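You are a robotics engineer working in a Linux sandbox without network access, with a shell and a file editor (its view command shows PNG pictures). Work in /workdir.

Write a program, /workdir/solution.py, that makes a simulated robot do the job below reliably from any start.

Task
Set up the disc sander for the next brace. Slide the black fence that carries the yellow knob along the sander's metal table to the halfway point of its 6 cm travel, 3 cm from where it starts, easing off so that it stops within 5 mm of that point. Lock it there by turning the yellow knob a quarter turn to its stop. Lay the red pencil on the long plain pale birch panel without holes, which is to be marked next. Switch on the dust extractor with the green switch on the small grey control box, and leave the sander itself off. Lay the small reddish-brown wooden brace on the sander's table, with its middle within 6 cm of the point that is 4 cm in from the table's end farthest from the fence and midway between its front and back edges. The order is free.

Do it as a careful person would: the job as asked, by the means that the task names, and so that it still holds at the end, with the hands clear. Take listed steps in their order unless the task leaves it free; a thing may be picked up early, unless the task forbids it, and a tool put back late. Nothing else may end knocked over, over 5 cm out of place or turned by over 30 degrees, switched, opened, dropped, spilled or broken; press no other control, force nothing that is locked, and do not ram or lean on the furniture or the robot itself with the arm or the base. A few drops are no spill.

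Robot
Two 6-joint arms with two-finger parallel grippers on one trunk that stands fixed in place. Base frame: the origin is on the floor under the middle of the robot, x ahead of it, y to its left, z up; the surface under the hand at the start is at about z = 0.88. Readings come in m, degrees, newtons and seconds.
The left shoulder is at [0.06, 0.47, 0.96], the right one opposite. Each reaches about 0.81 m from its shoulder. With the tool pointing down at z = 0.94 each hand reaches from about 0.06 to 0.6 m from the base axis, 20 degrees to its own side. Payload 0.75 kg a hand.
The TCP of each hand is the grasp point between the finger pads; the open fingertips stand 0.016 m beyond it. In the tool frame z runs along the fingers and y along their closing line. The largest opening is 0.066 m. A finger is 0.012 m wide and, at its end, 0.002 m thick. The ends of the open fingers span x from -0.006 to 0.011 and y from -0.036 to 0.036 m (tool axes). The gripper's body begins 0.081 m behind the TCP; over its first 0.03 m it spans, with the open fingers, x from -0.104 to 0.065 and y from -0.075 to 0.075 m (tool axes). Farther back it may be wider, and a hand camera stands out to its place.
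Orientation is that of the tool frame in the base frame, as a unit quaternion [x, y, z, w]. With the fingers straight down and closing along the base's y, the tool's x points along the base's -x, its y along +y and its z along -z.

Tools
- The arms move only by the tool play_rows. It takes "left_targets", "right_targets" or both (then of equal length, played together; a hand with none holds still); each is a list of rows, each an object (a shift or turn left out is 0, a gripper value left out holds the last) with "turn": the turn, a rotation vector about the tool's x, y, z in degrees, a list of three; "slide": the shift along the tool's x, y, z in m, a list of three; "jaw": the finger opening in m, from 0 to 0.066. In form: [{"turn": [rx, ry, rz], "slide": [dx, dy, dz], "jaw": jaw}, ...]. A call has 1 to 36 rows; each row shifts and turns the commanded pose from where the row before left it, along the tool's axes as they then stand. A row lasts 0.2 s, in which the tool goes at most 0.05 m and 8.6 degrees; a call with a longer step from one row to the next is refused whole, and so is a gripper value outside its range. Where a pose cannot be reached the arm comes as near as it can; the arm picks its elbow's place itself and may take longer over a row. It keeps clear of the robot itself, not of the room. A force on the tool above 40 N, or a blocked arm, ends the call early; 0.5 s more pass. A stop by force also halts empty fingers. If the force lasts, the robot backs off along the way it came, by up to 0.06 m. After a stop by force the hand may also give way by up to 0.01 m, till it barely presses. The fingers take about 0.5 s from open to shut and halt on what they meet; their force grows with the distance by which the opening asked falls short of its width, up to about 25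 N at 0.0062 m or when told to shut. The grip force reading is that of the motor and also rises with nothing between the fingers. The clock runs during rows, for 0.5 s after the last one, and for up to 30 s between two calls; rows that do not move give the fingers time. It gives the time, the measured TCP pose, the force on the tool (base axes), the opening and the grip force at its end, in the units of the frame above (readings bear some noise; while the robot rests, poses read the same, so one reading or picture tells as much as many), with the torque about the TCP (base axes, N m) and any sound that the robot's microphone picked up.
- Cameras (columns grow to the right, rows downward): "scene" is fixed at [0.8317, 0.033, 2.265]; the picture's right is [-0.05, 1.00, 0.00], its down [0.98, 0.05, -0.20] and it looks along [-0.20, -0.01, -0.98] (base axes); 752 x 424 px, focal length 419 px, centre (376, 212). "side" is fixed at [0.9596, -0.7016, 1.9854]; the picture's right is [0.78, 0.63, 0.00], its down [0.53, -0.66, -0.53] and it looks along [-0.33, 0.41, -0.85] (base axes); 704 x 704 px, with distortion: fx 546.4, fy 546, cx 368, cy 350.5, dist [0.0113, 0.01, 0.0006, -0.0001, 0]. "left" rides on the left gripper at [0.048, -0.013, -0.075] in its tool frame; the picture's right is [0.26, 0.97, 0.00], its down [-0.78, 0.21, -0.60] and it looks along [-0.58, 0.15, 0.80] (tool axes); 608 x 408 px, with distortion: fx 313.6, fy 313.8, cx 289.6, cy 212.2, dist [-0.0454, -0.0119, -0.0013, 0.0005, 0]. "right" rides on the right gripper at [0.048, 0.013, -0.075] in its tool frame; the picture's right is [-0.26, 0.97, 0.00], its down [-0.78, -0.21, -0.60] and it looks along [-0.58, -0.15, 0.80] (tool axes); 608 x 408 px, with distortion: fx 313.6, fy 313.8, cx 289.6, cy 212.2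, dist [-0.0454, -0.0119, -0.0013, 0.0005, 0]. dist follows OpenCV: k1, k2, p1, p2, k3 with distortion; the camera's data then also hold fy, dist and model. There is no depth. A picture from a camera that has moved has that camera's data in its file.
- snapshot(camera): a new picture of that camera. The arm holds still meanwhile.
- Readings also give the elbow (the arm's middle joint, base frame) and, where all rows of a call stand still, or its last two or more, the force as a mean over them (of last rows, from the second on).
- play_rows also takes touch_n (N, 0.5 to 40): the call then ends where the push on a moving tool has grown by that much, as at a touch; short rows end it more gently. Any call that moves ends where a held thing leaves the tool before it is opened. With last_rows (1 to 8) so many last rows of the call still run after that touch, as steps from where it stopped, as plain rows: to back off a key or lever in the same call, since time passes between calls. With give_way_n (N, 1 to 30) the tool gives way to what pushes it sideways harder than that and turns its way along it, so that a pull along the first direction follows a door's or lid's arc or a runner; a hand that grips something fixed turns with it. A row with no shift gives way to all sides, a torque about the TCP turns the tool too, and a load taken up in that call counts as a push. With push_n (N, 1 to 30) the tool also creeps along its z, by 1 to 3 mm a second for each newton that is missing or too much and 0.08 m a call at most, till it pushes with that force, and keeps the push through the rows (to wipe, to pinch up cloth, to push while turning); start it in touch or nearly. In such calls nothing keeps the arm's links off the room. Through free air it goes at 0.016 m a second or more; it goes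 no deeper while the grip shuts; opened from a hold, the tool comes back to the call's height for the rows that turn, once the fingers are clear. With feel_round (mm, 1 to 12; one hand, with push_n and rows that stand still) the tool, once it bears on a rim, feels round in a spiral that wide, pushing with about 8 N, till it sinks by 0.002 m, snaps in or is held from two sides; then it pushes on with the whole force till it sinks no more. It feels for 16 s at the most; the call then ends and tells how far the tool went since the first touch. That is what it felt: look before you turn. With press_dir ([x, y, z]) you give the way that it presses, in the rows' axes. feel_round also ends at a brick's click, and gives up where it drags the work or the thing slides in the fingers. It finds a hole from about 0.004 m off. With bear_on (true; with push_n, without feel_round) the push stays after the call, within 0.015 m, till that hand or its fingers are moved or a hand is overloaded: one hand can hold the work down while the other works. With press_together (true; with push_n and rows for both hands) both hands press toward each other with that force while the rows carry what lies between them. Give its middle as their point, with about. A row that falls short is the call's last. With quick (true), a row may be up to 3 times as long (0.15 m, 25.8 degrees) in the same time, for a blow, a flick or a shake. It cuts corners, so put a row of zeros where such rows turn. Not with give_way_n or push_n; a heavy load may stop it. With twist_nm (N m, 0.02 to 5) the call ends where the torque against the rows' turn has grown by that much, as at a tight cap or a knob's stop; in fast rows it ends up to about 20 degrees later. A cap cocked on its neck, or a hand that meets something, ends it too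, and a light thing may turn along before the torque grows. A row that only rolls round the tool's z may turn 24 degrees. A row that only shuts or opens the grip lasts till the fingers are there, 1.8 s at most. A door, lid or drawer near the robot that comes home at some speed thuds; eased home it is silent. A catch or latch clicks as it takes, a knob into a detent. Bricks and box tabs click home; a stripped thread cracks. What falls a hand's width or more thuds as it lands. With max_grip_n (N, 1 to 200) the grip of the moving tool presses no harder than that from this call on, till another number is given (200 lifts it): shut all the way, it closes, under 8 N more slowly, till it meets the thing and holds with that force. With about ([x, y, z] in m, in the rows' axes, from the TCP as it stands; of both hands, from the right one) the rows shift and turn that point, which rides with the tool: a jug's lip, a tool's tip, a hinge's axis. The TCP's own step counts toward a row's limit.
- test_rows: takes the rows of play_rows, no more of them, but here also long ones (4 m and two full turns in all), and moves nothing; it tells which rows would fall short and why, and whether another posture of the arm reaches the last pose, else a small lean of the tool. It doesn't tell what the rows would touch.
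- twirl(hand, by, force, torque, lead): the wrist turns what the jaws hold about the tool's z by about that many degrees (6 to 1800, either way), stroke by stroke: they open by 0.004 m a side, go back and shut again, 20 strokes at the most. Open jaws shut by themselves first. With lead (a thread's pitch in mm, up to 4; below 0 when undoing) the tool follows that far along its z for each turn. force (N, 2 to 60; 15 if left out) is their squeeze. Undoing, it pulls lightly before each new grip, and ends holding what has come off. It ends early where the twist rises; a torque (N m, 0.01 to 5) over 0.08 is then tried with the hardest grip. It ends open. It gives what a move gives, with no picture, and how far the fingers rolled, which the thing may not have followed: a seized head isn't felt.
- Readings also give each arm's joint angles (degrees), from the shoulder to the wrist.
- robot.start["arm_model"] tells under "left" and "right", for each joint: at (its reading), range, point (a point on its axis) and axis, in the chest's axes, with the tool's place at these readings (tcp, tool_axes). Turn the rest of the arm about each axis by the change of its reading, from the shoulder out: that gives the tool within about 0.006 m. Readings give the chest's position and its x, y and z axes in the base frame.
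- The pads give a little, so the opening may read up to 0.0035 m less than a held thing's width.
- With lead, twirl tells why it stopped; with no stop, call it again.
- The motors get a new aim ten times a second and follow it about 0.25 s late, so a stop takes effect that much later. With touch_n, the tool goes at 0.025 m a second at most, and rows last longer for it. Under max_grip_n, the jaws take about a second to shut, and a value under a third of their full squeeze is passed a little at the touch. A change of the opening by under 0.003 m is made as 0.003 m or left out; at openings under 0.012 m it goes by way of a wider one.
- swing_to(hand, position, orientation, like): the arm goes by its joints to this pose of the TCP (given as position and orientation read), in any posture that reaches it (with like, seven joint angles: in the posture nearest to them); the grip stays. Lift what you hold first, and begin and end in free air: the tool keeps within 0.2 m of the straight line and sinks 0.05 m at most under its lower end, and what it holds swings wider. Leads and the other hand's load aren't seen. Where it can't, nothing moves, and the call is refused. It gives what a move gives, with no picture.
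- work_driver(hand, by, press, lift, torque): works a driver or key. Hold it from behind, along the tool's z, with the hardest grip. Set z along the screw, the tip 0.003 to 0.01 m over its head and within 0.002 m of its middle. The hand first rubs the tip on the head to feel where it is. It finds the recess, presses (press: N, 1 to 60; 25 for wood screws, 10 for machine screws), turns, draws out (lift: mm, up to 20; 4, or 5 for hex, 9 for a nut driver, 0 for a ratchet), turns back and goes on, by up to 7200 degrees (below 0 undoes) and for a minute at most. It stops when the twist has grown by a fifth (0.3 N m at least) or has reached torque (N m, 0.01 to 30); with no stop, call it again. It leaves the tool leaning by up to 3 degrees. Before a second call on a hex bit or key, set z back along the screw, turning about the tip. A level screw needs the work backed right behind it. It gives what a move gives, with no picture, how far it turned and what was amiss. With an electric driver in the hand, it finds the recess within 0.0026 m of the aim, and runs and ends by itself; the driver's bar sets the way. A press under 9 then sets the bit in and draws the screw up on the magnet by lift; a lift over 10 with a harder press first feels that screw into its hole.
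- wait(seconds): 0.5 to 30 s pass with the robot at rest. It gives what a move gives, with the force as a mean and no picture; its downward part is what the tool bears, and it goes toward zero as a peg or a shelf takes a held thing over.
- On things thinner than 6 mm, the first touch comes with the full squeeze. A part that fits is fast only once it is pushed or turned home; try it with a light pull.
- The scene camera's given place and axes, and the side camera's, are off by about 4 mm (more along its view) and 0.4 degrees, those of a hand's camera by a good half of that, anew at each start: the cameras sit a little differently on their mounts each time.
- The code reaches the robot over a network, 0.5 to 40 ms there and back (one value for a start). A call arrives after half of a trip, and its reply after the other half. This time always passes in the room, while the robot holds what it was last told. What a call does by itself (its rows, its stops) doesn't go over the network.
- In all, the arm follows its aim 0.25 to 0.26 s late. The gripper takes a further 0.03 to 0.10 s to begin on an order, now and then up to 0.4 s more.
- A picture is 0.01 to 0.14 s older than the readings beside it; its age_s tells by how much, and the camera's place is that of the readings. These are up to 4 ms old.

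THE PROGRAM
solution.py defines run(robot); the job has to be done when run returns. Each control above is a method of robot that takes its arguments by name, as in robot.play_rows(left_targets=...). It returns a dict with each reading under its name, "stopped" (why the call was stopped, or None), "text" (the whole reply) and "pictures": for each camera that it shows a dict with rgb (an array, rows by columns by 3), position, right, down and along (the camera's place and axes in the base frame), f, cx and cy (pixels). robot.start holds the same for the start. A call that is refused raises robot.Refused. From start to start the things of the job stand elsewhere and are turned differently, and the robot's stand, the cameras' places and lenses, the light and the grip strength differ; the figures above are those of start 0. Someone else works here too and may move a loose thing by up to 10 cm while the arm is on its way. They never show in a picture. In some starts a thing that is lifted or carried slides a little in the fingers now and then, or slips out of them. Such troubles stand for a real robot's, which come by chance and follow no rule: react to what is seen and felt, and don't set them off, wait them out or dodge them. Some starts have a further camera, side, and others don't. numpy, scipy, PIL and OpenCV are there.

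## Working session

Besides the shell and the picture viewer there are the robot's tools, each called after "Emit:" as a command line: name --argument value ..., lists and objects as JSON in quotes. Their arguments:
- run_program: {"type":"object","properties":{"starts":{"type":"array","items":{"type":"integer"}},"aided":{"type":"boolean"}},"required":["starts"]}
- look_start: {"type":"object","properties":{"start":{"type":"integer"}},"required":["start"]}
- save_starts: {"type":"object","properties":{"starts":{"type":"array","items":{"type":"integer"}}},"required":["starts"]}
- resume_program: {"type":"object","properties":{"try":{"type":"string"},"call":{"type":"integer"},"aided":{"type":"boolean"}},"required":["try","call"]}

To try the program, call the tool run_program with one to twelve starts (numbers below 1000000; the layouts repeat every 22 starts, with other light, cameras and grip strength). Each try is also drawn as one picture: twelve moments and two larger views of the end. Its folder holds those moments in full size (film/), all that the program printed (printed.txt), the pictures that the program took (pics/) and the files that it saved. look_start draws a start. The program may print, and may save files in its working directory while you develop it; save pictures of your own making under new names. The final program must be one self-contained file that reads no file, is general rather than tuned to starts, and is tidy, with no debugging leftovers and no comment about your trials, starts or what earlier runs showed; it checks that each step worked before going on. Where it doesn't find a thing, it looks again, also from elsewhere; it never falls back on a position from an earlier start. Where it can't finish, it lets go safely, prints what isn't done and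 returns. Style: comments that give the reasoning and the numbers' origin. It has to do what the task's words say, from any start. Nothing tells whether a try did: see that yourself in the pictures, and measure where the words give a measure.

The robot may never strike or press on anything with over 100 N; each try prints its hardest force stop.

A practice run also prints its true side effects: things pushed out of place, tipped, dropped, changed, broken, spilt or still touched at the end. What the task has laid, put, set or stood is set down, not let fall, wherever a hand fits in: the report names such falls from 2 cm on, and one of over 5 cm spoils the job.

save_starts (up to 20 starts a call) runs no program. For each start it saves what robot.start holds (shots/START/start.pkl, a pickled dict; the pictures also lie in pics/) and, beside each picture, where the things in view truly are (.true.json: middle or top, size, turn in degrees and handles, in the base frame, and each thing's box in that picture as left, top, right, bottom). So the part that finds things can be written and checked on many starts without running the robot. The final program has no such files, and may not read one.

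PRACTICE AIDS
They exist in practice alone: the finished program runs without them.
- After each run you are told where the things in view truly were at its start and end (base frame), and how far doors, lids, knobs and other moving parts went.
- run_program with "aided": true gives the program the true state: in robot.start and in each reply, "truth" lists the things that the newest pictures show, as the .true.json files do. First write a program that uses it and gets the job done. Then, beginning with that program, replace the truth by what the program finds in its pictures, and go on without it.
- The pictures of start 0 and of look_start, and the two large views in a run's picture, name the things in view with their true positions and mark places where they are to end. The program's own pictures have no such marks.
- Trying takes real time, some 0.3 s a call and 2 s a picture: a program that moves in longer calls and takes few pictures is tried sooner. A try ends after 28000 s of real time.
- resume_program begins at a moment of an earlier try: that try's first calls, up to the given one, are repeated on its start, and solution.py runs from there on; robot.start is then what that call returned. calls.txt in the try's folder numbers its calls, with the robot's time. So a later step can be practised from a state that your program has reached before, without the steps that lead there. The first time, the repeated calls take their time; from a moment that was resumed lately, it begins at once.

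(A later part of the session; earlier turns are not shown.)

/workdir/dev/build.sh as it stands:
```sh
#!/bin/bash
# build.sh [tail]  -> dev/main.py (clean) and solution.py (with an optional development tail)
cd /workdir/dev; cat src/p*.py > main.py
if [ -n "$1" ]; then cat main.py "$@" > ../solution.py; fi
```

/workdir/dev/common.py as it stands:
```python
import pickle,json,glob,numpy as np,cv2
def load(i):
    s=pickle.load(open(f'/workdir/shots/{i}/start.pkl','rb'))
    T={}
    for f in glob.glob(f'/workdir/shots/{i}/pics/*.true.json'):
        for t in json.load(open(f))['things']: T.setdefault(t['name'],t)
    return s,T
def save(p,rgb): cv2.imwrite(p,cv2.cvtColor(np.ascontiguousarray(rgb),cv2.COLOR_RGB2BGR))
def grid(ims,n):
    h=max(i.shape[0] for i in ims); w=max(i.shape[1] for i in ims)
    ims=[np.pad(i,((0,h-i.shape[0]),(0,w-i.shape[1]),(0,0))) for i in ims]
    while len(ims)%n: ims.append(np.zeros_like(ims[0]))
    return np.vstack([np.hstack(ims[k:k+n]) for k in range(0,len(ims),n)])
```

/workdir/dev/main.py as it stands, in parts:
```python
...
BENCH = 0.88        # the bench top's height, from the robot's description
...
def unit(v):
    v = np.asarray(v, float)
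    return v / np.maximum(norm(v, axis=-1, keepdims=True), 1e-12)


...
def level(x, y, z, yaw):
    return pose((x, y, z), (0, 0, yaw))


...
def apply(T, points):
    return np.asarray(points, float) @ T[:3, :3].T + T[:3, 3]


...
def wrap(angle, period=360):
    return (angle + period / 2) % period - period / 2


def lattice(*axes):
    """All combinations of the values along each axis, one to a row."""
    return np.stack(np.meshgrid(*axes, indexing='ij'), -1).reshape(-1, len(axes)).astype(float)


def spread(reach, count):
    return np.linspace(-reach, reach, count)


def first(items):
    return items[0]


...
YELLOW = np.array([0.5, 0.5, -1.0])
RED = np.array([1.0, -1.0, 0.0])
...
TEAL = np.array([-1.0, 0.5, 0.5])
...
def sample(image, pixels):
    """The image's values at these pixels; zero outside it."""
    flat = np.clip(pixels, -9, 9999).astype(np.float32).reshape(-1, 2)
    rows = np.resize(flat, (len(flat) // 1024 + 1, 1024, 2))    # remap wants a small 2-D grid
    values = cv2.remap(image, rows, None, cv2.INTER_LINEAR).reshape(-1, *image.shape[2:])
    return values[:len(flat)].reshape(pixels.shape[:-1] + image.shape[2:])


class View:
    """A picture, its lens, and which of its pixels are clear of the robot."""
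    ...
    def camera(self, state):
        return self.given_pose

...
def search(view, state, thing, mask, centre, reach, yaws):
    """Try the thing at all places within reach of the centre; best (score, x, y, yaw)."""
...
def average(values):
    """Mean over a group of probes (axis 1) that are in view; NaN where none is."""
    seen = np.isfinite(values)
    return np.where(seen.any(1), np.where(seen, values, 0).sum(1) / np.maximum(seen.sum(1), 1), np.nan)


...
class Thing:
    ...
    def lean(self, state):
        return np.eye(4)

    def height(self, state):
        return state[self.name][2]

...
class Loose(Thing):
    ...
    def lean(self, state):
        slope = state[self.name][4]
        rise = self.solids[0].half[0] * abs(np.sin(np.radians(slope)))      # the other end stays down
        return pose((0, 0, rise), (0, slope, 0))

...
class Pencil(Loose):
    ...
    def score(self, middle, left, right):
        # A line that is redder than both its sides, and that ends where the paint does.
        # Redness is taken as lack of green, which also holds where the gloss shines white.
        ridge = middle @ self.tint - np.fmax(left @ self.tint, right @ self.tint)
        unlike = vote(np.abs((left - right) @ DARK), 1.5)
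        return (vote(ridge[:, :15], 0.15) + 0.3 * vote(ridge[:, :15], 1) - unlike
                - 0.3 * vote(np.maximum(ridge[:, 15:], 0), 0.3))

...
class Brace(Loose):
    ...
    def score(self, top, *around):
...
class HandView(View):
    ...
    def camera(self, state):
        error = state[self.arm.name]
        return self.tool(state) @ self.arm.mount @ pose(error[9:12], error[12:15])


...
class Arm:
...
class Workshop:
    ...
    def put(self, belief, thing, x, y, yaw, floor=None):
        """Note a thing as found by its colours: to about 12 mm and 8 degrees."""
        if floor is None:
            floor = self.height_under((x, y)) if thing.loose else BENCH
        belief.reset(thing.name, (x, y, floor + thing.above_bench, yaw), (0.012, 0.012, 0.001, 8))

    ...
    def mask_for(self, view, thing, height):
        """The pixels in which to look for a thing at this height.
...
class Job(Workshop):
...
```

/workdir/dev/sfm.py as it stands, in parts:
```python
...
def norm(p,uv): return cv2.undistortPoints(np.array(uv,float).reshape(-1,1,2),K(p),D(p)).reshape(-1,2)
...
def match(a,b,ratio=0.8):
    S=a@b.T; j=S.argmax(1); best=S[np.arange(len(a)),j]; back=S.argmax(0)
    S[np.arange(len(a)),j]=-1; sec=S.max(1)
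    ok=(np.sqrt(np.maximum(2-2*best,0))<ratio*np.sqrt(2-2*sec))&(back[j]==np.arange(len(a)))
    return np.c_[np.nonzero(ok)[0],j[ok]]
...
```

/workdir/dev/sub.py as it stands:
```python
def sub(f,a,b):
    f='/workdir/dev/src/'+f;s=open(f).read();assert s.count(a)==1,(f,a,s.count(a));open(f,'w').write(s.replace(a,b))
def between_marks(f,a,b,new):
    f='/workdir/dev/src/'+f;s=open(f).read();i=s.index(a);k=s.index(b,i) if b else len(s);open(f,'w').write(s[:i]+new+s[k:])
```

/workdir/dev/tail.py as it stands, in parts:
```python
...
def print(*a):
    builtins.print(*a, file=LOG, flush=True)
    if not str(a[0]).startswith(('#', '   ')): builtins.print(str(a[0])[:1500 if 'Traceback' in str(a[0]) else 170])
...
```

View /workdir/pics/a.png

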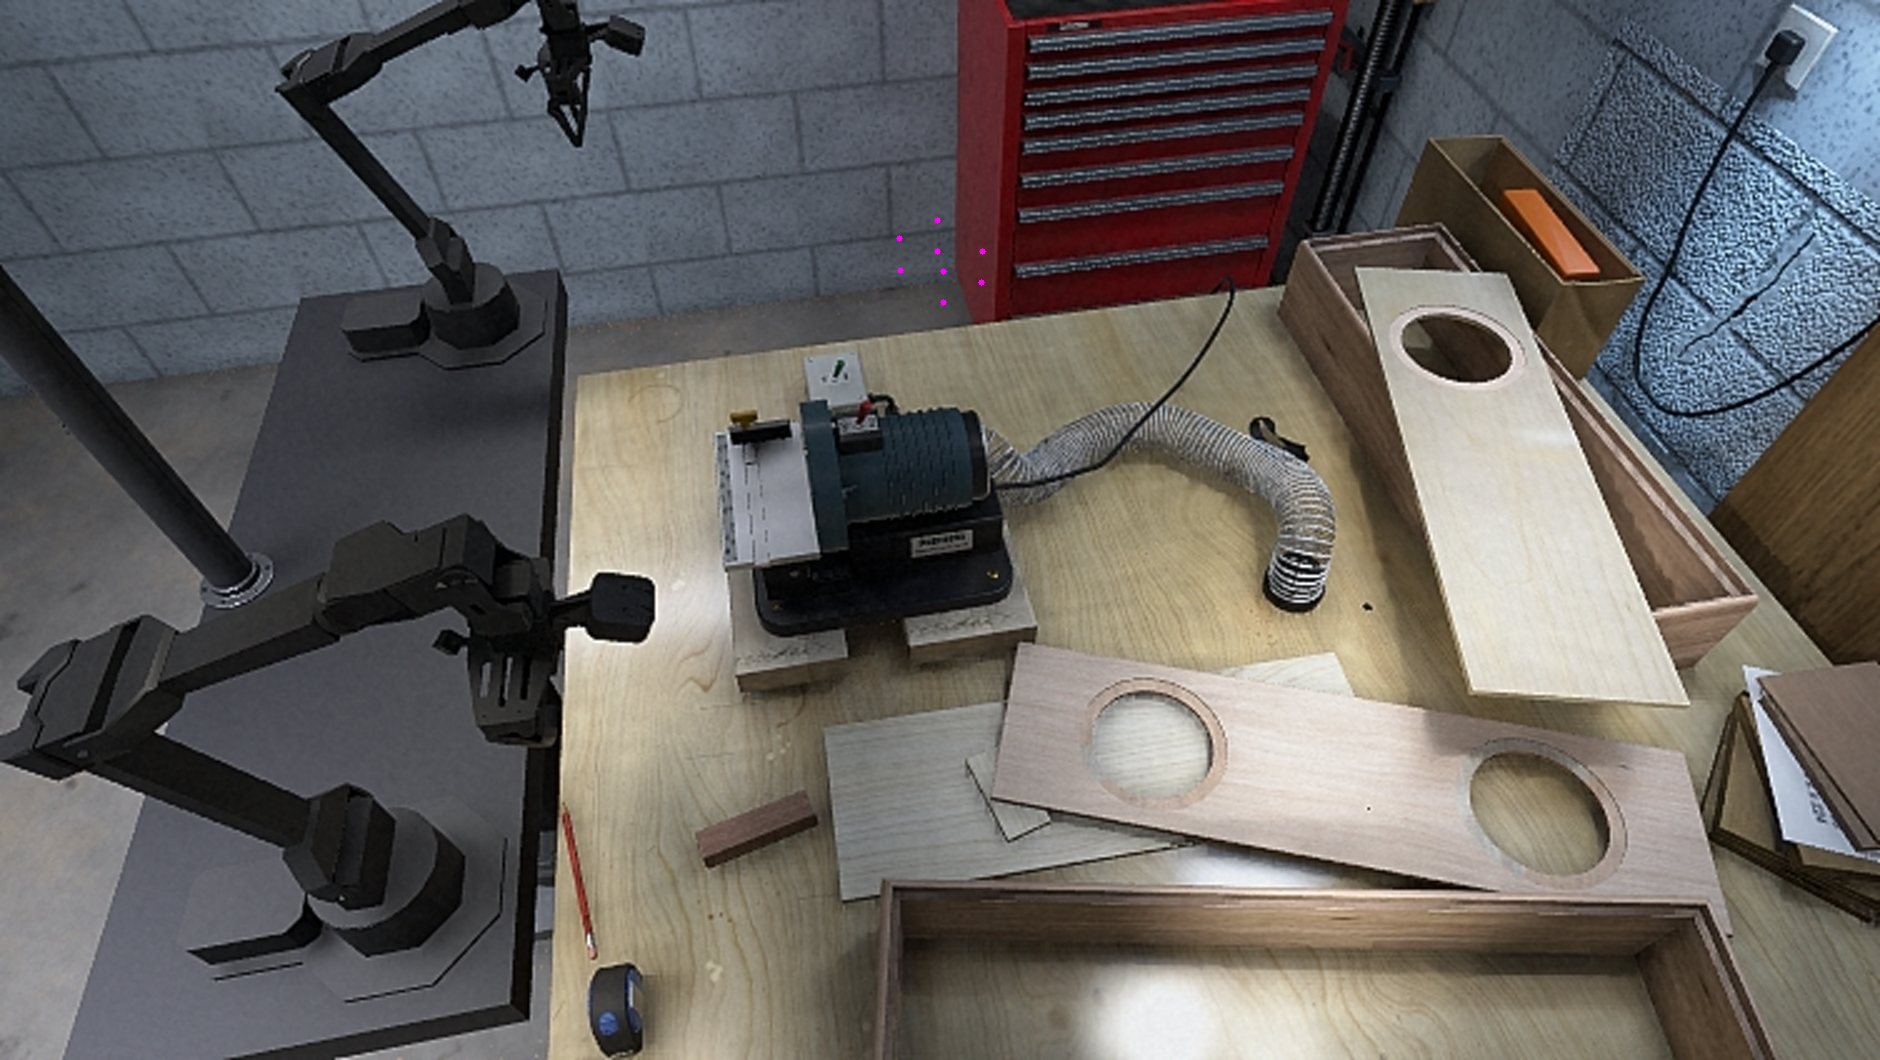

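Emit:
save_starts --starts '[119,141,163,185,207,229,251,273,200,201,202,203,204,205,206,208,209,210,211,212]'

```text
shots/119: start.pkl, pics/000_scene.true.json, pics/000_right.true.json, pics/000_left.true.json, pics/000_side.true.json
shots/141: start.pkl, pics/000_scene.true.json, pics/000_right.true.json, pics/000_left.true.json, pics/000_side.true.json
shots/163: start.pkl, pics/000_scene.true.json, pics/000_right.true.json, pics/000_left.true.json, pics/000_side.true.json
shots/185: start.pkl, pics/000_scene.true.json, pics/000_right.true.json, pics/000_left.true.json, pics/000_side.true.json
shots/207: start.pkl, pics/000_scene.true.json, pics/000_right.true.json, pics/000_left.true.json, pics/000_side.true.json
shots/229: start.pkl, pics/000_scene.true.json, pics/000_right.true.json, pics/000_left.true.json, pics/000_side.true.json
shots/251: start.pkl, pics/000_scene.true.json, pics/000_right.true.json, pics/000_left.true.json, pics/000_side.true.json
shots/273: start.pkl, pics/000_scene.true.json, pics/000_right.true.json, pics/000_left.true.json, pics/000_side.true.json
shots/200: start.pkl, pics/000_scene.true.json, pics/000_right.true.json, pics/000_left.true.json, pics/000_side.true.json
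shots/201: start.pkl, pics/000_scene.true.json, pics/000_right.true.json, pics/000_left.true.json, pics/000_side.true.json
shots/202: start.pkl, pics/000_scene.true.json, pics/000_right.true.json, pics/000_left.true.json, pics/000_side.true.json
shots/203: start.pkl, pics/000_scene.true.json, pics/000_right.true.json, pics/000_left.true.json, pics/000_side.true.json
shots/204: start.pkl, pics/000_scene.true.json, pics/000_right.true.json, pics/000_left.true.json, pics/000_side.true.json
shots/205: start.pkl, pics/000_scene.true.json, pics/000_right.true.json, pics/000_left.true.json, pics/000_side.true.json
shots/206: start.pkl, pics/000_scene.true.json, pics/000_right.true.json, pics/000_left.true.json, pics/000_side.true.json
shots/208: start.pkl, pics/000_scene.true.json, pics/000_right.true.json, pics/000_left.true.json, pics/000_side.true.json
shots/209: start.pkl, pics/000_scene.true.json, pics/000_right.true.json, pics/000_left.true.json, pics/000_side.true.json
shots/210: start.pkl, pics/000_scene.true.json, pics/000_right.true.json, pics/000_left.true.json, pics/000_side.true.json
shots/211: start.pkl, pics/000_scene.true.json, pics/000_right.true.json, pics/000_left.true.json, pics/000_side.true.json
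shots/212: start.pkl, pics/000_scene.true.json, pics/000_right.true.json, pics/000_left.true.json, pics/000_side.true.json
```

```bash
cd /workdir/dev; cat t_scene.py; cat t_scores.py | head -30
```

```text
import sys,time,types
from main import *
import main
from common import *
np.set_printoptions(suppress=True,linewidth=200,precision=2)
ids=[int(a) for a in sys.argv[1:]] or range(40)
_s=main.search;R={}
def srch(view,state,thing,*a):
    R[thing.name]=b=_s(view,state,thing,*a);return b
main.search=srch;A={};ims=[]
for i in ids:
    s,T=load(i);dy=T['fence lock']['centre'][1]-.049
    job=Job(types.SimpleNamespace(start=s,Refused=KeyError));job.overview(job.things,s['pictures']['scene'])
    for n,true in [('sander',[.483,.049+dy,0]),('control box',[.6,.27+dy,0]),('panel',[.576,-.345+dy,-1]),('brace',T['hardwood brace']['centre'][:2]+[T['hardwood brace']['yaw']]),('pencil',T['pencil']['centre'][:2]+[T['pencil']['yaw']])]:
        b=R[n];e=norm(b[1:3]-true[:2])*1e3;a=abs(wrap(b[3]-true[2],180));A.setdefault(n,[]).append((b[0],e,a))
        if e>30 or a>12 or b[0]<.4: print(i,n,b,true,flush=True)
    ims.append(np.dstack([np.clip(job.clutter*20000,0,255).astype(np.uint8)]*3))
for n,a in A.items(): print(n,np.min(a,0),np.median(a,0),np.max(a,0))
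save('/workdir/pics/a.png',grid(ims,5))
import sys,pickle,glob,numpy as np
import main as M
class R:
    def __init__(s,st): s.start=st
for d in sys.argv[1:]:
    L=pickle.load(open(f'{d}/log.pkl','rb')); job=M.Job(R(L['start']))
    out=[]
    txt={int(l.split()[0][1:]):l for l in open(f'{d}/log.txt') if l[0]=='#' and l[1].isdigit()}
    for e in L['log']:
        th=[t for t in job.things if t.name==e['thing']][0]
        b=job.belief; b.mean,b.cov,b.slots=e['mean'].copy(),e['cov'].copy(),e['slots']
        job.located={t for t in job.things if t.name in e['located']}
        arm=[a for a in job.arms if a.name==e['arm']][0]
        v=M.HandView(e['pic'],arm,e['gap']); x,y,z,yaw=b[th.name][:4]
        s=M.search(v,b,th,job.mask_for(v,th,z),np.array([x,y]),e['reach'],th.yaws)
        out.append(f"{th.name[:3]}{'^' if z>.98 and th.loose else ''}{'' if ' ok ' in txt[e['n']] else '(NO)'} {s[0]:.2f}")
    print(d[-11:],' '.join(out))
```

Emit:
save_starts --starts '[213,214,215,216,217,218,219,220,221,222,223,224,225,226,227,228,230,231,232,233]'

```text
shots/213: start.pkl, pics/000_scene.true.json, pics/000_right.true.json, pics/000_left.true.json, pics/000_side.true.json
shots/214: start.pkl, pics/000_scene.true.json, pics/000_right.true.json, pics/000_left.true.json, pics/000_side.true.json
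shots/215: start.pkl, pics/000_scene.true.json, pics/000_right.true.json, pics/000_left.true.json, pics/000_side.true.json
shots/216: start.pkl, pics/000_scene.true.json, pics/000_right.true.json, pics/000_left.true.json, pics/000_side.true.json
shots/217: start.pkl, pics/000_scene.true.json, pics/000_right.true.json, pics/000_left.true.json, pics/000_side.true.json
shots/218: start.pkl, pics/000_scene.true.json, pics/000_right.true.json, pics/000_left.true.json, pics/000_side.true.json
shots/219: start.pkl, pics/000_scene.true.json, pics/000_right.true.json, pics/000_left.true.json, pics/000_side.true.json
shots/220: start.pkl, pics/000_scene.true.json, pics/000_right.true.json, pics/000_left.true.json, pics/000_side.true.json
shots/221: start.pkl, pics/000_scene.true.json, pics/000_right.true.json, pics/000_left.true.json, pics/000_side.true.json
shots/222: start.pkl, pics/000_scene.true.json, pics/000_right.true.json, pics/000_left.true.json, pics/000_side.true.json
shots/223: start.pkl, pics/000_scene.true.json, pics/000_right.true.json, pics/000_left.true.json, pics/000_side.true.json
shots/224: start.pkl, pics/000_scene.true.json, pics/000_right.true.json, pics/000_left.true.json, pics/000_side.true.json
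shots/225: start.pkl, pics/000_scene.true.json, pics/000_right.true.json, pics/000_left.true.json, pics/000_side.true.json
shots/226: start.pkl, pics/000_scene.true.json, pics/000_right.true.json, pics/000_left.true.json, pics/000_side.true.json
shots/227: start.pkl, pics/000_scene.true.json, pics/000_right.true.json, pics/000_left.true.json, pics/000_side.true.json
shots/228: start.pkl, pics/000_scene.true.json, pics/000_right.true.json, pics/000_left.true.json, pics/000_side.true.json
shots/230: start.pkl, pics/000_scene.true.json, pics/000_right.true.json, pics/000_left.true.json, pics/000_side.true.json
shots/231: start.pkl, pics/000_scene.true.json, pics/000_right.true.json, pics/000_left.true.json, pics/000_side.true.json
shots/232: start.pkl, pics/000_scene.true.json, pics/000_right.true.json, pics/000_left.true.json, pics/000_side.true.json
shots/233: start.pkl, pics/000_scene.true.json, pics/000_right.true.json, pics/000_left.true.json, pics/000_side.true.json
```

Emit:
save_starts --starts '[234,235,236,237,238,239,240,241,242,243,244,245,246,247,248,249,250,252,253,254]'

```text
shots/234: start.pkl, pics/000_scene.true.json, pics/000_right.true.json, pics/000_left.true.json, pics/000_side.true.json
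shots/235: start.pkl, pics/000_scene.true.json, pics/000_right.true.json, pics/000_left.true.json, pics/000_side.true.json
shots/236: start.pkl, pics/000_scene.true.json, pics/000_right.true.json, pics/000_left.true.json, pics/000_side.true.json
shots/237: start.pkl, pics/000_scene.true.json, pics/000_right.true.json, pics/000_left.true.json, pics/000_side.true.json
shots/238: start.pkl, pics/000_scene.true.json, pics/000_right.true.json, pics/000_left.true.json, pics/000_side.true.json
shots/239: start.pkl, pics/000_scene.true.json, pics/000_right.true.json, pics/000_left.true.json, pics/000_side.true.json
shots/240: start.pkl, pics/000_scene.true.json, pics/000_right.true.json, pics/000_left.true.json, pics/000_side.true.json
shots/241: start.pkl, pics/000_scene.true.json, pics/000_right.true.json, pics/000_left.true.json, pics/000_side.true.json
shots/242: start.pkl, pics/000_scene.true.json, pics/000_right.true.json, pics/000_left.true.json, pics/000_side.true.json
shots/243: start.pkl, pics/000_scene.true.json, pics/000_right.true.json, pics/000_left.true.json, pics/000_side.true.json
shots/244: start.pkl, pics/000_scene.true.json, pics/000_right.true.json, pics/000_left.true.json, pics/000_side.true.json
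shots/245: start.pkl, pics/000_scene.true.json, pics/000_right.true.json, pics/000_left.true.json, pics/000_side.true.json
shots/246: start.pkl, pics/000_scene.true.json, pics/000_right.true.json, pics/000_left.true.json, pics/000_side.true.json
shots/247: start.pkl, pics/000_scene.true.json, pics/000_right.true.json, pics/000_left.true.json, pics/000_side.true.json
shots/248: start.pkl, pics/000_scene.true.json, pics/000_right.true.json, pics/000_left.true.json, pics/000_side.true.json
shots/249: start.pkl, pics/000_scene.true.json, pics/000_right.true.json, pics/000_left.true.json, pics/000_side.true.json
shots/250: start.pkl, pics/000_scene.true.json, pics/000_right.true.json, pics/000_left.true.json, pics/000_side.true.json
shots/252: start.pkl, pics/000_scene.true.json, pics/000_right.true.json, pics/000_left.true.json, pics/000_side.true.json
shots/253: start.pkl, pics/000_scene.true.json, pics/000_right.true.json, pics/000_left.true.json, pics/000_side.true.json
shots/254: start.pkl, pics/000_scene.true.json, pics/000_right.true.json, pics/000_left.true.json, pics/000_side.true.json
```

Emit:
save_starts --starts '[255,256,257,258,259,260,261,262,263,264,265,266,267,268,269,270,271,272,274,275]'

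```text
shots/255: start.pkl, pics/000_scene.true.json, pics/000_right.true.json, pics/000_left.true.json, pics/000_side.true.json
shots/256: start.pkl, pics/000_scene.true.json, pics/000_right.true.json, pics/000_left.true.json, pics/000_side.true.json
shots/257: start.pkl, pics/000_scene.true.json, pics/000_right.true.json, pics/000_left.true.json, pics/000_side.true.json
shots/258: start.pkl, pics/000_scene.true.json, pics/000_right.true.json, pics/000_left.true.json, pics/000_side.true.json
shots/259: start.pkl, pics/000_scene.true.json, pics/000_right.true.json, pics/000_left.true.json, pics/000_side.true.json
shots/260: start.pkl, pics/000_scene.true.json, pics/000_right.true.json, pics/000_left.true.json, pics/000_side.true.json
shots/261: start.pkl, pics/000_scene.true.json, pics/000_right.true.json, pics/000_left.true.json, pics/000_side.true.json
shots/262: start.pkl, pics/000_scene.true.json, pics/000_right.true.json, pics/000_left.true.json, pics/000_side.true.json
shots/263: start.pkl, pics/000_scene.true.json, pics/000_right.true.json, pics/000_left.true.json, pics/000_side.true.json
shots/264: start.pkl, pics/000_scene.true.json, pics/000_right.true.json, pics/000_left.true.json, pics/000_side.true.json
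shots/265: start.pkl, pics/000_scene.true.json, pics/000_right.true.json, pics/000_left.true.json, pics/000_side.true.json
shots/266: start.pkl, pics/000_scene.true.json, pics/000_right.true.json, pics/000_left.true.json, pics/000_side.true.json
shots/267: start.pkl, pics/000_scene.true.json, pics/000_right.true.json, pics/000_left.true.json, pics/000_side.true.json
shots/268: start.pkl, pics/000_scene.true.json, pics/000_right.true.json, pics/000_left.true.json, pics/000_side.true.json
shots/269: start.pkl, pics/000_scene.true.json, pics/000_right.true.json, pics/000_left.true.json, pics/000_side.true.json
shots/270: start.pkl, pics/000_scene.true.json, pics/000_right.true.json, pics/000_left.true.json, pics/000_side.true.json
shots/271: start.pkl, pics/000_scene.true.json, pics/000_right.true.json, pics/000_left.true.json, pics/000_side.true.json
shots/272: start.pkl, pics/000_scene.true.json, pics/000_right.true.json, pics/000_left.true.json, pics/000_side.true.json
shots/274: start.pkl, pics/000_scene.true.json, pics/000_right.true.json, pics/000_left.true.json, pics/000_side.true.json
shots/275: start.pkl, pics/000_scene.true.json, pics/000_right.true.json, pics/000_left.true.json, pics/000_side.true.json
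```

Emit:
save_starts --starts '[276,277,278,279,280,281,282,283,284,285,286,287,288,289,290,291,292,293,294,295]'

```text
shots/276: start.pkl, pics/000_scene.true.json, pics/000_right.true.json, pics/000_left.true.json, pics/000_side.true.json
shots/277: start.pkl, pics/000_scene.true.json, pics/000_right.true.json, pics/000_left.true.json, pics/000_side.true.json
shots/278: start.pkl, pics/000_scene.true.json, pics/000_right.true.json, pics/000_left.true.json, pics/000_side.true.json
shots/279: start.pkl, pics/000_scene.true.json, pics/000_right.true.json, pics/000_left.true.json, pics/000_side.true.json
shots/280: start.pkl, pics/000_scene.true.json, pics/000_right.true.json, pics/000_left.true.json, pics/000_side.true.json
shots/281: start.pkl, pics/000_scene.true.json, pics/000_right.true.json, pics/000_left.true.json, pics/000_side.true.json
shots/282: start.pkl, pics/000_scene.true.json, pics/000_right.true.json, pics/000_left.true.json, pics/000_side.true.json
shots/283: start.pkl, pics/000_scene.true.json, pics/000_right.true.json, pics/000_left.true.json, pics/000_side.true.json
shots/284: start.pkl, pics/000_scene.true.json, pics/000_right.true.json, pics/000_left.true.json, pics/000_side.true.json
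shots/285: start.pkl, pics/000_scene.true.json, pics/000_right.true.json, pics/000_left.true.json, pics/000_side.true.json
shots/286: start.pkl, pics/000_scene.true.json, pics/000_right.true.json, pics/000_left.true.json, pics/000_side.true.json
shots/287: start.pkl, pics/000_scene.true.json, pics/000_right.true.json, pics/000_left.true.json, pics/000_side.true.json
shots/288: start.pkl, pics/000_scene.true.json, pics/000_right.true.json, pics/000_left.true.json, pics/000_side.true.json
shots/289: start.pkl, pics/000_scene.true.json, pics/000_right.true.json, pics/000_left.true.json, pics/000_side.true.json
shots/290: start.pkl, pics/000_scene.true.json, pics/000_right.true.json, pics/000_left.true.json, pics/000_side.true.json
shots/291: start.pkl, pics/000_scene.true.json, pics/000_right.true.json, pics/000_left.true.json, pics/000_side.true.json
shots/292: start.pkl, pics/000_scene.true.json, pics/000_right.true.json, pics/000_left.true.json, pics/000_side.true.json
shots/293: start.pkl, pics/000_scene.true.json, pics/000_right.true.json, pics/000_left.true.json, pics/000_side.true.json
shots/294: start.pkl, pics/000_scene.true.json, pics/000_right.true.json, pics/000_left.true.json, pics/000_side.true.json
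shots/295: start.pkl, pics/000_scene.true.json, pics/000_right.true.json, pics/000_left.true.json, pics/000_side.true.json
```

```bash
cd /workdir/dev; python - <<'E'
from sub import *
between_marks('p2.py','def search(view, state','def average(values):','''def search(view, state, thing, mask, centre, reach, yaws, avoid=()):
    """Try the thing at all places within reach of the centre, but for those to avoid; best (score, x, y, yaw)."""
    to_camera = inv(view.camera(state))
    probes = thing.probes(state)
    ends = np.cumsum([len(group) for group in probes])
    points = apply(thing.lean(state), np.vstack(probes))

    def colours_at(places, yaw, spots):
        spots = apply(level(0, 0, thing.height(state), yaw), spots)
        pixels = view.pixels(apply(to_camera, np.pad(places, ((0, 0), (0, 1)))[:, None] + spots))
        return np.where(sample(mask, pixels)[..., None] > 0.99, sample(view.log, pixels), np.nan)

    def ranked(places, angles):
        """Rows of (score, x, y, yaw), best first."""
        scores = [thing.score(*np.split(colours_at(places, yaw, points), ends[:-1], 1)) for yaw in angles]
        scores = np.nan_to_num(scores, nan=-9)
        return np.c_[scores.max(0), places, angles[scores.argmax(0)]][np.argsort(-scores.max(0))]

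    # Only the places where the thing's key point has most of its colour are worth trying.
    places = centre + lattice(*[np.arange(-r, r, thing.grain) for r in np.broadcast_to(reach, 2)])
    ring = thing.surround * unit([(1, 0, 0), (1, 1, 0), (0, 1, 0), (-1, 1, 0)])
    tint = colours_at(places, 0, np.vstack([(0, 0, 0), ring, -ring])) @ thing.tint
    hint = np.nan_to_num(tint[:, :1] - np.fmax(tint[:, 1:5], tint[:, 5:]), nan=-9).max(1)
    for place in avoid:
        hint[norm(places - place, axis=1) < 0.06] = -99
    rows, finds = ranked(places[np.argsort(-hint)[:4000]], yaws), []
    # On the coarse grid a thin thing can lose to a chance match, so several places are refined.
    while len(rows) and len(finds) < 4:
        best = rows[0]
        rows = rows[norm(rows[:, 1:3] - best[1:3], axis=1) > 0.03]
        for step in (thing.grain, thing.grain / 3):
            best = ranked(best[1:3] + lattice(*[spread(2 * step, 7)] * 2), best[3] + spread(800 * step, 7))[0]
        finds.append(best)
    return max(finds, key=first)


''')
E
./build.sh; cat > t_margin.py <<'E'
import sys,time,types,os
from multiprocessing import Pool
import main
from main import *
from common import *
np.set_printoptions(suppress=True,linewidth=200,precision=2)
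names=sys.argv[1].split(',')
ids=[int(a) for a in sys.argv[2:]] or sorted(map(int,os.listdir('/workdir/shots')))
Arm.__init__=lambda self,*a:None
def one(i):
    s,T=load(i);dy=T['fence lock']['centre'][1]-.049
    job=Job(types.SimpleNamespace(start=s,Refused=KeyError)); v=View(s['pictures']['scene']); out={}
    job.put(job.belief,job.sander,.483,.049+dy,0); job.located.add(job.sander)
    for th,true in [(job.sander,[.483,.049+dy,0]),(job.box,[.6,.27+dy,0]),(job.panel,[.576,-.345+dy,-1]),(job.brace,T['hardwood brace']['centre'][:2]+[T['hardwood brace']['yaw']]),(job.pencil,T['pencil']['centre'][:2]+[T['pencil']['yaw']])]:
        if th.name[:3] not in names: continue
        m=job.mask_for(v,th,BENCH); a=(v,job.belief,th,m)
        t0=time.time(); b=search(*a,job.middle,job.extent,th.yaws); dt=time.time()-t0
        t=search(*a,np.array(true[:2]),.02,th.yaws)
        av=[t[1:3]+k*.05*np.array([np.cos(np.radians(t[3])),np.sin(np.radians(t[3]))]) for k in (-1,0,1)]
        f=search(*a,job.middle,job.extent,th.yaws,av)
        out[th.name]=(i,b[0],norm(b[1:3]-true[:2])*1e3,abs(wrap(b[3]-true[2],180)),t[0],f[0],*f[1:3],dy,dt)
    return out
with Pool(2) as p: R=p.map(one,ids)
for n in R[0]:
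    A=np.array([r[n] for r in R]); print(n,'(id score err yawerr true false fx fy dy dt)'); print(' min',A.min(0)[1:6],'med',np.median(A,0)[1:6],'max',A.max(0)[1:6],'t',A[:,-1].mean().round(2))
    print(A[np.argsort(A[:,4]-A[:,5])[:5],:-1]); bad=A[(A[:,2]>28)|(A[:,3]>15)]
    if len(bad): print(' bad',bad[:,[0,1,2,3]].round(1).tolist())
E
export OMP_NUM_THREADS=1 OPENBLAS_NUM_THREADS=1; time python t_margin.py san,con,pan,bra,pen
```

```text
sander (id score err yawerr true false fx fy dy dt)
 min [1.02 0.33 0.07 1.03 0.21] med [1.1  7.81 1.57 1.1  0.6 ] max [ 1.18 19.88  6.93  1.18  1.04] t 0.43
[[163.     1.15  12.74   6.93   1.15   1.04   0.81   0.39  -0.15]
 [267.     1.08   4.64   0.2    1.08   0.74   0.36  -0.15  -0.05]
 [221.     1.09   6.6    3.13   1.09   0.72   0.6    0.13   0.  ]
 [248.     1.07  13.02   1.     1.07   0.69   0.6    0.08  -0.05]
 [217.     1.07   5.34   1.27   1.07   0.69   0.59   0.09  -0.05]]
control box (id score err yawerr true false fx fy dy dt)
 min [0.53 0.75 0.   0.11 0.04] med [1.11 7.75 2.4  1.11 0.18] max [  1.24 245.07  32.8    1.24   1.02] t 0.55
[[119.     0.67 153.14  32.8    0.11   0.67   0.46   0.05  -0.15]
 [163.     0.89 245.07   4.53   0.73   0.89   0.81   0.25  -0.15]
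 [267.     1.24   3.59   2.4    1.24   1.02   0.81   0.63  -0.05]
 [ 12.     0.53   7.28  12.8    0.53   0.21   0.49  -0.37   0.  ]
 [226.     1.15  11.31   5.33   1.15   0.63   0.52   0.01  -0.05]]
 bad [[23.0, 0.9, 5.8, 18.1], [119.0, 0.7, 153.1, 32.8], [163.0, 0.9, 245.1, 4.5]]
panel (id score err yawerr true false fx fy dy dt)
 min [0.39 0.33 0.07 0.38 0.3 ] med [0.93 9.21 0.6  0.93 0.42] max [ 0.95 24.28  3.67  0.95  0.58] t 1.13
[[207.     0.39  11.2    2.07   0.38   0.3    0.69  -0.48  -0.15]
 [  9.     0.6    6.4    1.8    0.61   0.35   0.62   0.07  -0.15]
 [273.     0.7    6.71   2.73   0.7    0.39   0.69  -0.5   -0.15]
 [267.     0.73   5.93   1.8    0.74   0.42   0.28  -0.28  -0.05]
 [ 28.     0.93   6.67   2.07   0.93   0.58   0.33  -0.32  -0.05]]
brace (id score err yawerr true false fx fy dy dt)
 min [0.59 0.7  0.   0.59 0.1 ] med [0.82 9.2  0.97 0.83 0.34] max [ 0.96 21.84  6.42  0.96  0.67] t 0.78
[[241.     0.59   6.05   1.36   0.59   0.57   0.22  -0.05   0.05]
 [ 10.     0.75   3.1    0.93   0.75   0.64   0.22  -0.06  -0.05]
 [256.     0.78   2.35   0.8    0.78   0.6    0.23   0.04   0.  ]
 [276.     0.62   5.28   0.93   0.62   0.42   0.22  -0.11   0.  ]
 [215.     0.59   8.36   0.93   0.59   0.37   0.32  -0.32  -0.05]]
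pencil (id score err yawerr true false fx fy dy dt)
 min [0.13 0.67 0.   0.06 0.03] med [ 0.84 10.4   0.47  0.84  0.1 ] max [  1.09 100.9    4.73   1.09   0.56] t 0.97
[[205.     0.48 100.9    4.73   0.06   0.48   0.22  -0.3   -0.05]
 [220.     0.13  13.78   0.6    0.13   0.09   0.74  -0.02   0.  ]
 [202.     0.34  29.51   2.     0.34   0.3    0.23  -0.03   0.  ]
 [269.     0.22  34.75   2.67   0.21   0.15   0.67  -0.16  -0.05]
 [  7.     0.13  10.41   0.07   0.13   0.06   0.41  -0.43  -0.05]]
 bad [[202.0, 0.3, 29.5, 2.0], [205.0, 0.5, 100.9, 4.7], [269.0, 0.2, 34.7, 2.7]]
real	9m30.927s
user	18m1.680s
sys	0m17.762s
```

```bash
cd /workdir/dev; cat > t_crop.py <<'E'
import sys
from main import *
from common import *
ims=[]
for a in sys.argv[1:]:
    i,n,*xy=a.split(':'); s,T=load(int(i)); v=View(s['pictures']['scene']); dy=T['fence lock']['centre'][1]-.049
    P={'con':[.6,.27+dy,.94],'pen':T['pencil']['centre'],'bra':T['hardwood brace']['centre'],'pan':[.576,-.345+dy,.889]}[n]
    if xy: P=[float(xy[0]),float(xy[1]),P[2]]
    c=v.pixels(apply(inv(v.given_pose),P)); r=25 if n=='con' else 45 if n!='pan' else 80
    im=cv2.getRectSubPix(np.ascontiguousarray(s['pictures']['scene']['rgb']),(2*r,2*r),tuple(map(float,c)))
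    im=cv2.resize(im,(360,360),interpolation=cv2.INTER_NEAREST); cv2.putText(im,a,(3,20),0,.6,(0,255,0),2); cv2.circle(im,(180,180),2,(255,0,255),-1); ims.append(im)
save('/workdir/pics/a.png',grid(ims,5))
E
python t_crop.py 119:con 163:con 12:con 23:con 9:con 205:pen 220:pen 202:pen 269:pen 7:pen 241:bra 241:bra:.22:-.05 10:bra:.22:-.06 207:pan 267:con:.81:.63
```

```text
(no output)
```

View /workdir/pics/a.png

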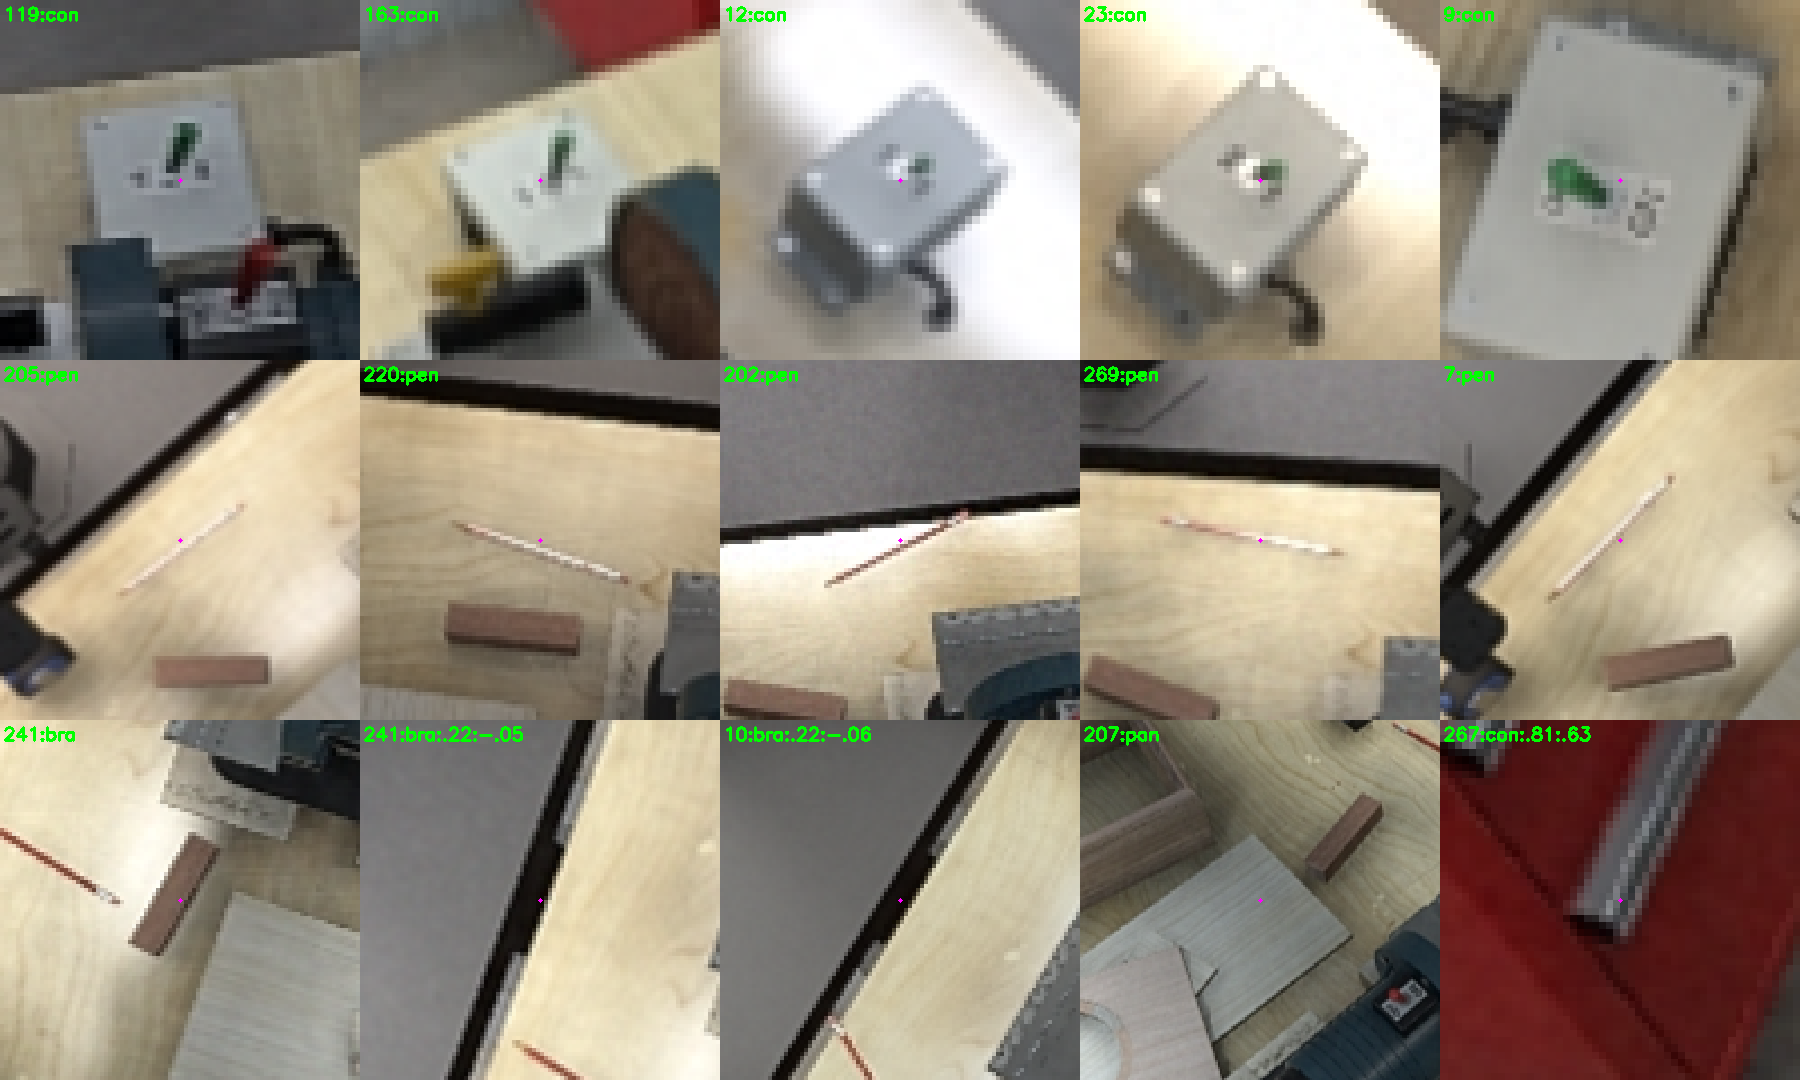

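```bash
cd /workdir/runs; python - <<'E'
import glob,re,numpy as np,collections
Q=collections.defaultdict(list)
for f in sorted(glob.glob('0[12][0-9]_*/log.txt')):
    if int(f[:3])<20: continue
    for l in open(f):
        m=re.match(r'#(\d+) . (...) (ok|NO) q \[(.*?)\]',l)
        if m: Q[m[2],m[3]].append((max(map(float,m[4].split())),f[:-8]+':'+m[1]))
for k,v in sorted(Q.items()):
    v.sort(); print(k,len(v),v[:7] if k[1]=='ok' else v[-4:])
E
cd /workdir/dev; python - <<'E'
from main import *
from common import *
import os,types
A=[]
for i in sorted(map(int,os.listdir('/workdir/shots'))):
    s,T=load(i);v=View(s['pictures']['scene']);dy=T['fence lock']['centre'][1]-.049
    c=lambda P: np.median(sample(v.log,v.pixels(apply(inv(v.given_pose),P))),0)
    t=c(lattice((.46,.48),np.array((-.12,-.08,-.04))+dy,[1.062])); b=c(lattice((.57,.63),np.array((.23,.27,.31))+dy,[.94])); m=c(lattice((.66,.7),np.array((-.06,-.03,0))+dy,[1.125]))
    A.append((t@RED,t@YELLOW,b@RED,b@YELLOW,m@TEAL))
A=np.array(A);print(A.min(0).round(2),A.max(0).round(2))
E
```

```text
('bra', 'NO') 166 [(0.67, '024_start19:37'), (0.68, '024_start19:49'), (0.68, '025_start9:16'), (0.7, '024_start19:61')]
('bra', 'ok') 235 [(0.6, '021_start1:28'), (0.6, '023_start14:53'), (0.6, '027_start120:22'), (0.61, '023_start14:22'), (0.61, '023_start14:35'), (0.61, '023_start14:40'), (0.61, '023_start14:69')]
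('con', 'NO') 4 [(0.44, '027_start116:7'), (0.49, '027_start116:9'), (0.56, '027_start116:11'), (0.57, '020_start4:7')]
('con', 'ok') 64 [(0.61, '027_start114:10'), (0.61, '027_start116:8'), (0.64, '027_start118:8'), (0.66, '027_start116:10'), (0.66, '027_start116:6'), (0.67, '027_start112:8'), (0.68, '020_start15:8')]
('pan', 'NO') 2 [(0.51, '026_start14:3'), (0.52, '025_start14:8')]
('pan', 'ok') 75 [(0.63, '025_start14:9'), (0.71, '022_start12:4'), (0.77, '026_start14:4'), (0.81, '021_start3:1'), (0.81, '022_start14:1'), (0.84, '022_start11:4'), (0.84, '022_start14:4')]
('pen', 'NO') 21 [(0.44, '025_start3:2'), (0.44, '025_start9:2'), (0.5, '021_start6:3'), (0.6, '025_start14:2')]
('pen', 'ok') 229 [(0.61, '023_start10:3'), (0.68, '021_start7:3'), (0.7, '023_start15:6'), (0.71, '022_start14:6'), (0.71, '023_start14:6'), (0.72, '022_start9:8'), (0.72, '023_start15:5')]
('san', 'ok') 172 [(0.67, '022_start1:11'), (0.69, '027_start120:1'), (0.7, '026_start14:10'), (0.7, '027_start117:1'), (0.71, '020_start15:1'), (0.71, '025_start14:22'), (0.71, '027_start116:1')]
[-0.09 -0.14 -0.1  -0.13  0.08] [0.08 0.11 0.11 0.19 0.46]
```

```bash
cd /workdir/runs; grep ' con ' 027_start116/log.txt 027_start114/log.txt | cut -c1-200; grep '#2[0-4] ' 027_start120/log.txt | cut -c1-200; python - <<'E'
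import cv2,numpy as np
ims=[cv2.imread(f'027_start{s}/fit_{n:03d}.jpg') for s,n in ((116,6),(116,7),(116,9),(116,11),(114,10),(120,22))]
cv2.imwrite('/workdir/pics/a.png',np.vstack([np.hstack(ims[:3]),np.hstack(ims[3:])]))
E
```

```text
027_start116/log.txt:#6 l con ok q [0.66 0.66 0.66 0.66 0.54] sup [0.6 0.9] u 1.7 [585.3 218.9 939.9] [-1.8 20.9] d [-0.8 -0.2 -1.7]  true -22.0
027_start116/log.txt:#7 l con NO q [0.44 0.44 0.44 0.44 0.34] sup [0.35 0.89] u 3.8 [585.3 218.9 939.9] [-1.8 20.9] d [0. 0. 0.]  true -22.0
027_start116/log.txt:#8 l con ok q [0.61 0.61 0.61 0.6  0.54] sup [0.58 0.89] u 4.1 [585.6 220.6 939.5] [-1.6 21. ] d [-2.3 -5.6  3.5]  true -22.0
027_start116/log.txt:#9 l con NO q [0.48 0.48 0.48 0.49 0.11] sup [0.38 0.85] u 1.7 [585.6 220.6 939.5] [-1.6 21. ] d [0. 0. 0.]  true -22.0
027_start116/log.txt:#10 l con ok q [0.66 0.66 0.66 0.56 0.64] sup [0.63 0.79] u 2.1 [584.5 220.  939.3] [-1.5 -9.3] d [0.1 1.3 1.7]  true 22.0
027_start116/log.txt:#11 l con NO q [0.56 0.56 0.56 0.47 0.54] sup [0.49 0.84] u 2.1 [584.5 220.  939.3] [-1.5 -9.3] d [0. 0. 0.]  true 22.0
027_start116/log.txt:#12 l con ok q [0.69 0.69 0.69 0.46 0.69] sup [0.66 0.84] u 1.9 [583.3 220.3 939.1] [ -1.8 -10.2] d [ 0.5 -1.3  1. ]  true 22.0
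027_start114/log.txt:#8 l con ok q [0.69 0.69 0.69 0.7  0.35] sup [0.66 0.9 ] u 2.6 [598.6 272.7 939.9] [-1.  22.1] d [-0.3 -2.6  0.4]  true -22.0
027_start114/log.txt:#9 l con ok q [0.68 0.68 0.68 0.68 0.73] sup [0.74 0.81] u 3.3 [596.2 273.  939.4] [-1.1 22.1] d [ 0.7 -2.9  1.8]  true -22.0
027_start114/log.txt:#10 l con ok q [0.61 0.61 0.61 0.6  0.54] sup [0.56 0.86] u 2.5 [597.5 272.6 939.2] [-1.1 21.6] d [-2.1 -0.3  1.1]  true -22.0
027_start114/log.txt:#11 l con ok q [0.75 0.75 0.75] sup [0.73 0.85] u 2.3 [597.1 272.4 939. ] [ -1.3 -16.1] d [ 1.9 -0.1 -0.7]  true 21.2
027_start114/log.txt:#12 l con ok q [0.75 0.75 0.75] sup [0.75 0.84] u 2.7 [597.1 272.9 939. ] [ -1.2 -16.7] d [-1.5 -1.3  1.2]  true 21.2
#20 r bra ok q [0.85 0.85 0.85 0.85] sup [0.85] u 0.5 [ 438.6 -395.1  895. ] [43.7  0. ] d [-2.8  5.1  1.4]  true [0.441, -0.387, 0.895] -136.0
#21 r bra ok q [ 0.07 -0.17 -0.19  0.39  0.39  0.32  0.63  0.47  0.56] sup [0.64] u 1.1 [ 449.1 -312.7  895.6] [ 39.5 -19.9] d [-68.3  53.    7.6]  true [0.455, -0.294, 0.895] -136.0
#22 r bra ok q [0.51 0.5  0.5  0.52 0.6  0.4  0.58 0.4  0.45] sup [0.61] u 1.6 [ 441.6 -311.8  894.8] [44.2 -0. ] d [15.7  4.6 12.9]  true [0.455, -0.294, 0.895] -136.0
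#23 r bra ok q [0.68 0.68 0.68 0.82] sup [0.83] u 1.6 [ 447.6 -306.1  895.1] [44.1 -0. ] d [-9.1 -0.   5.3]  true [0.455, -0.294, 0.895] -136.0
#24 r bra ok q [0.83 0.83 0.83 0.83] sup [0.83] u 0.9 [ 447.5 -306.3  895.2] [44. -0.] d [ 0.5 -0.4 -0.7]  true [0.455, -0.294, 0.895] -136.0
```

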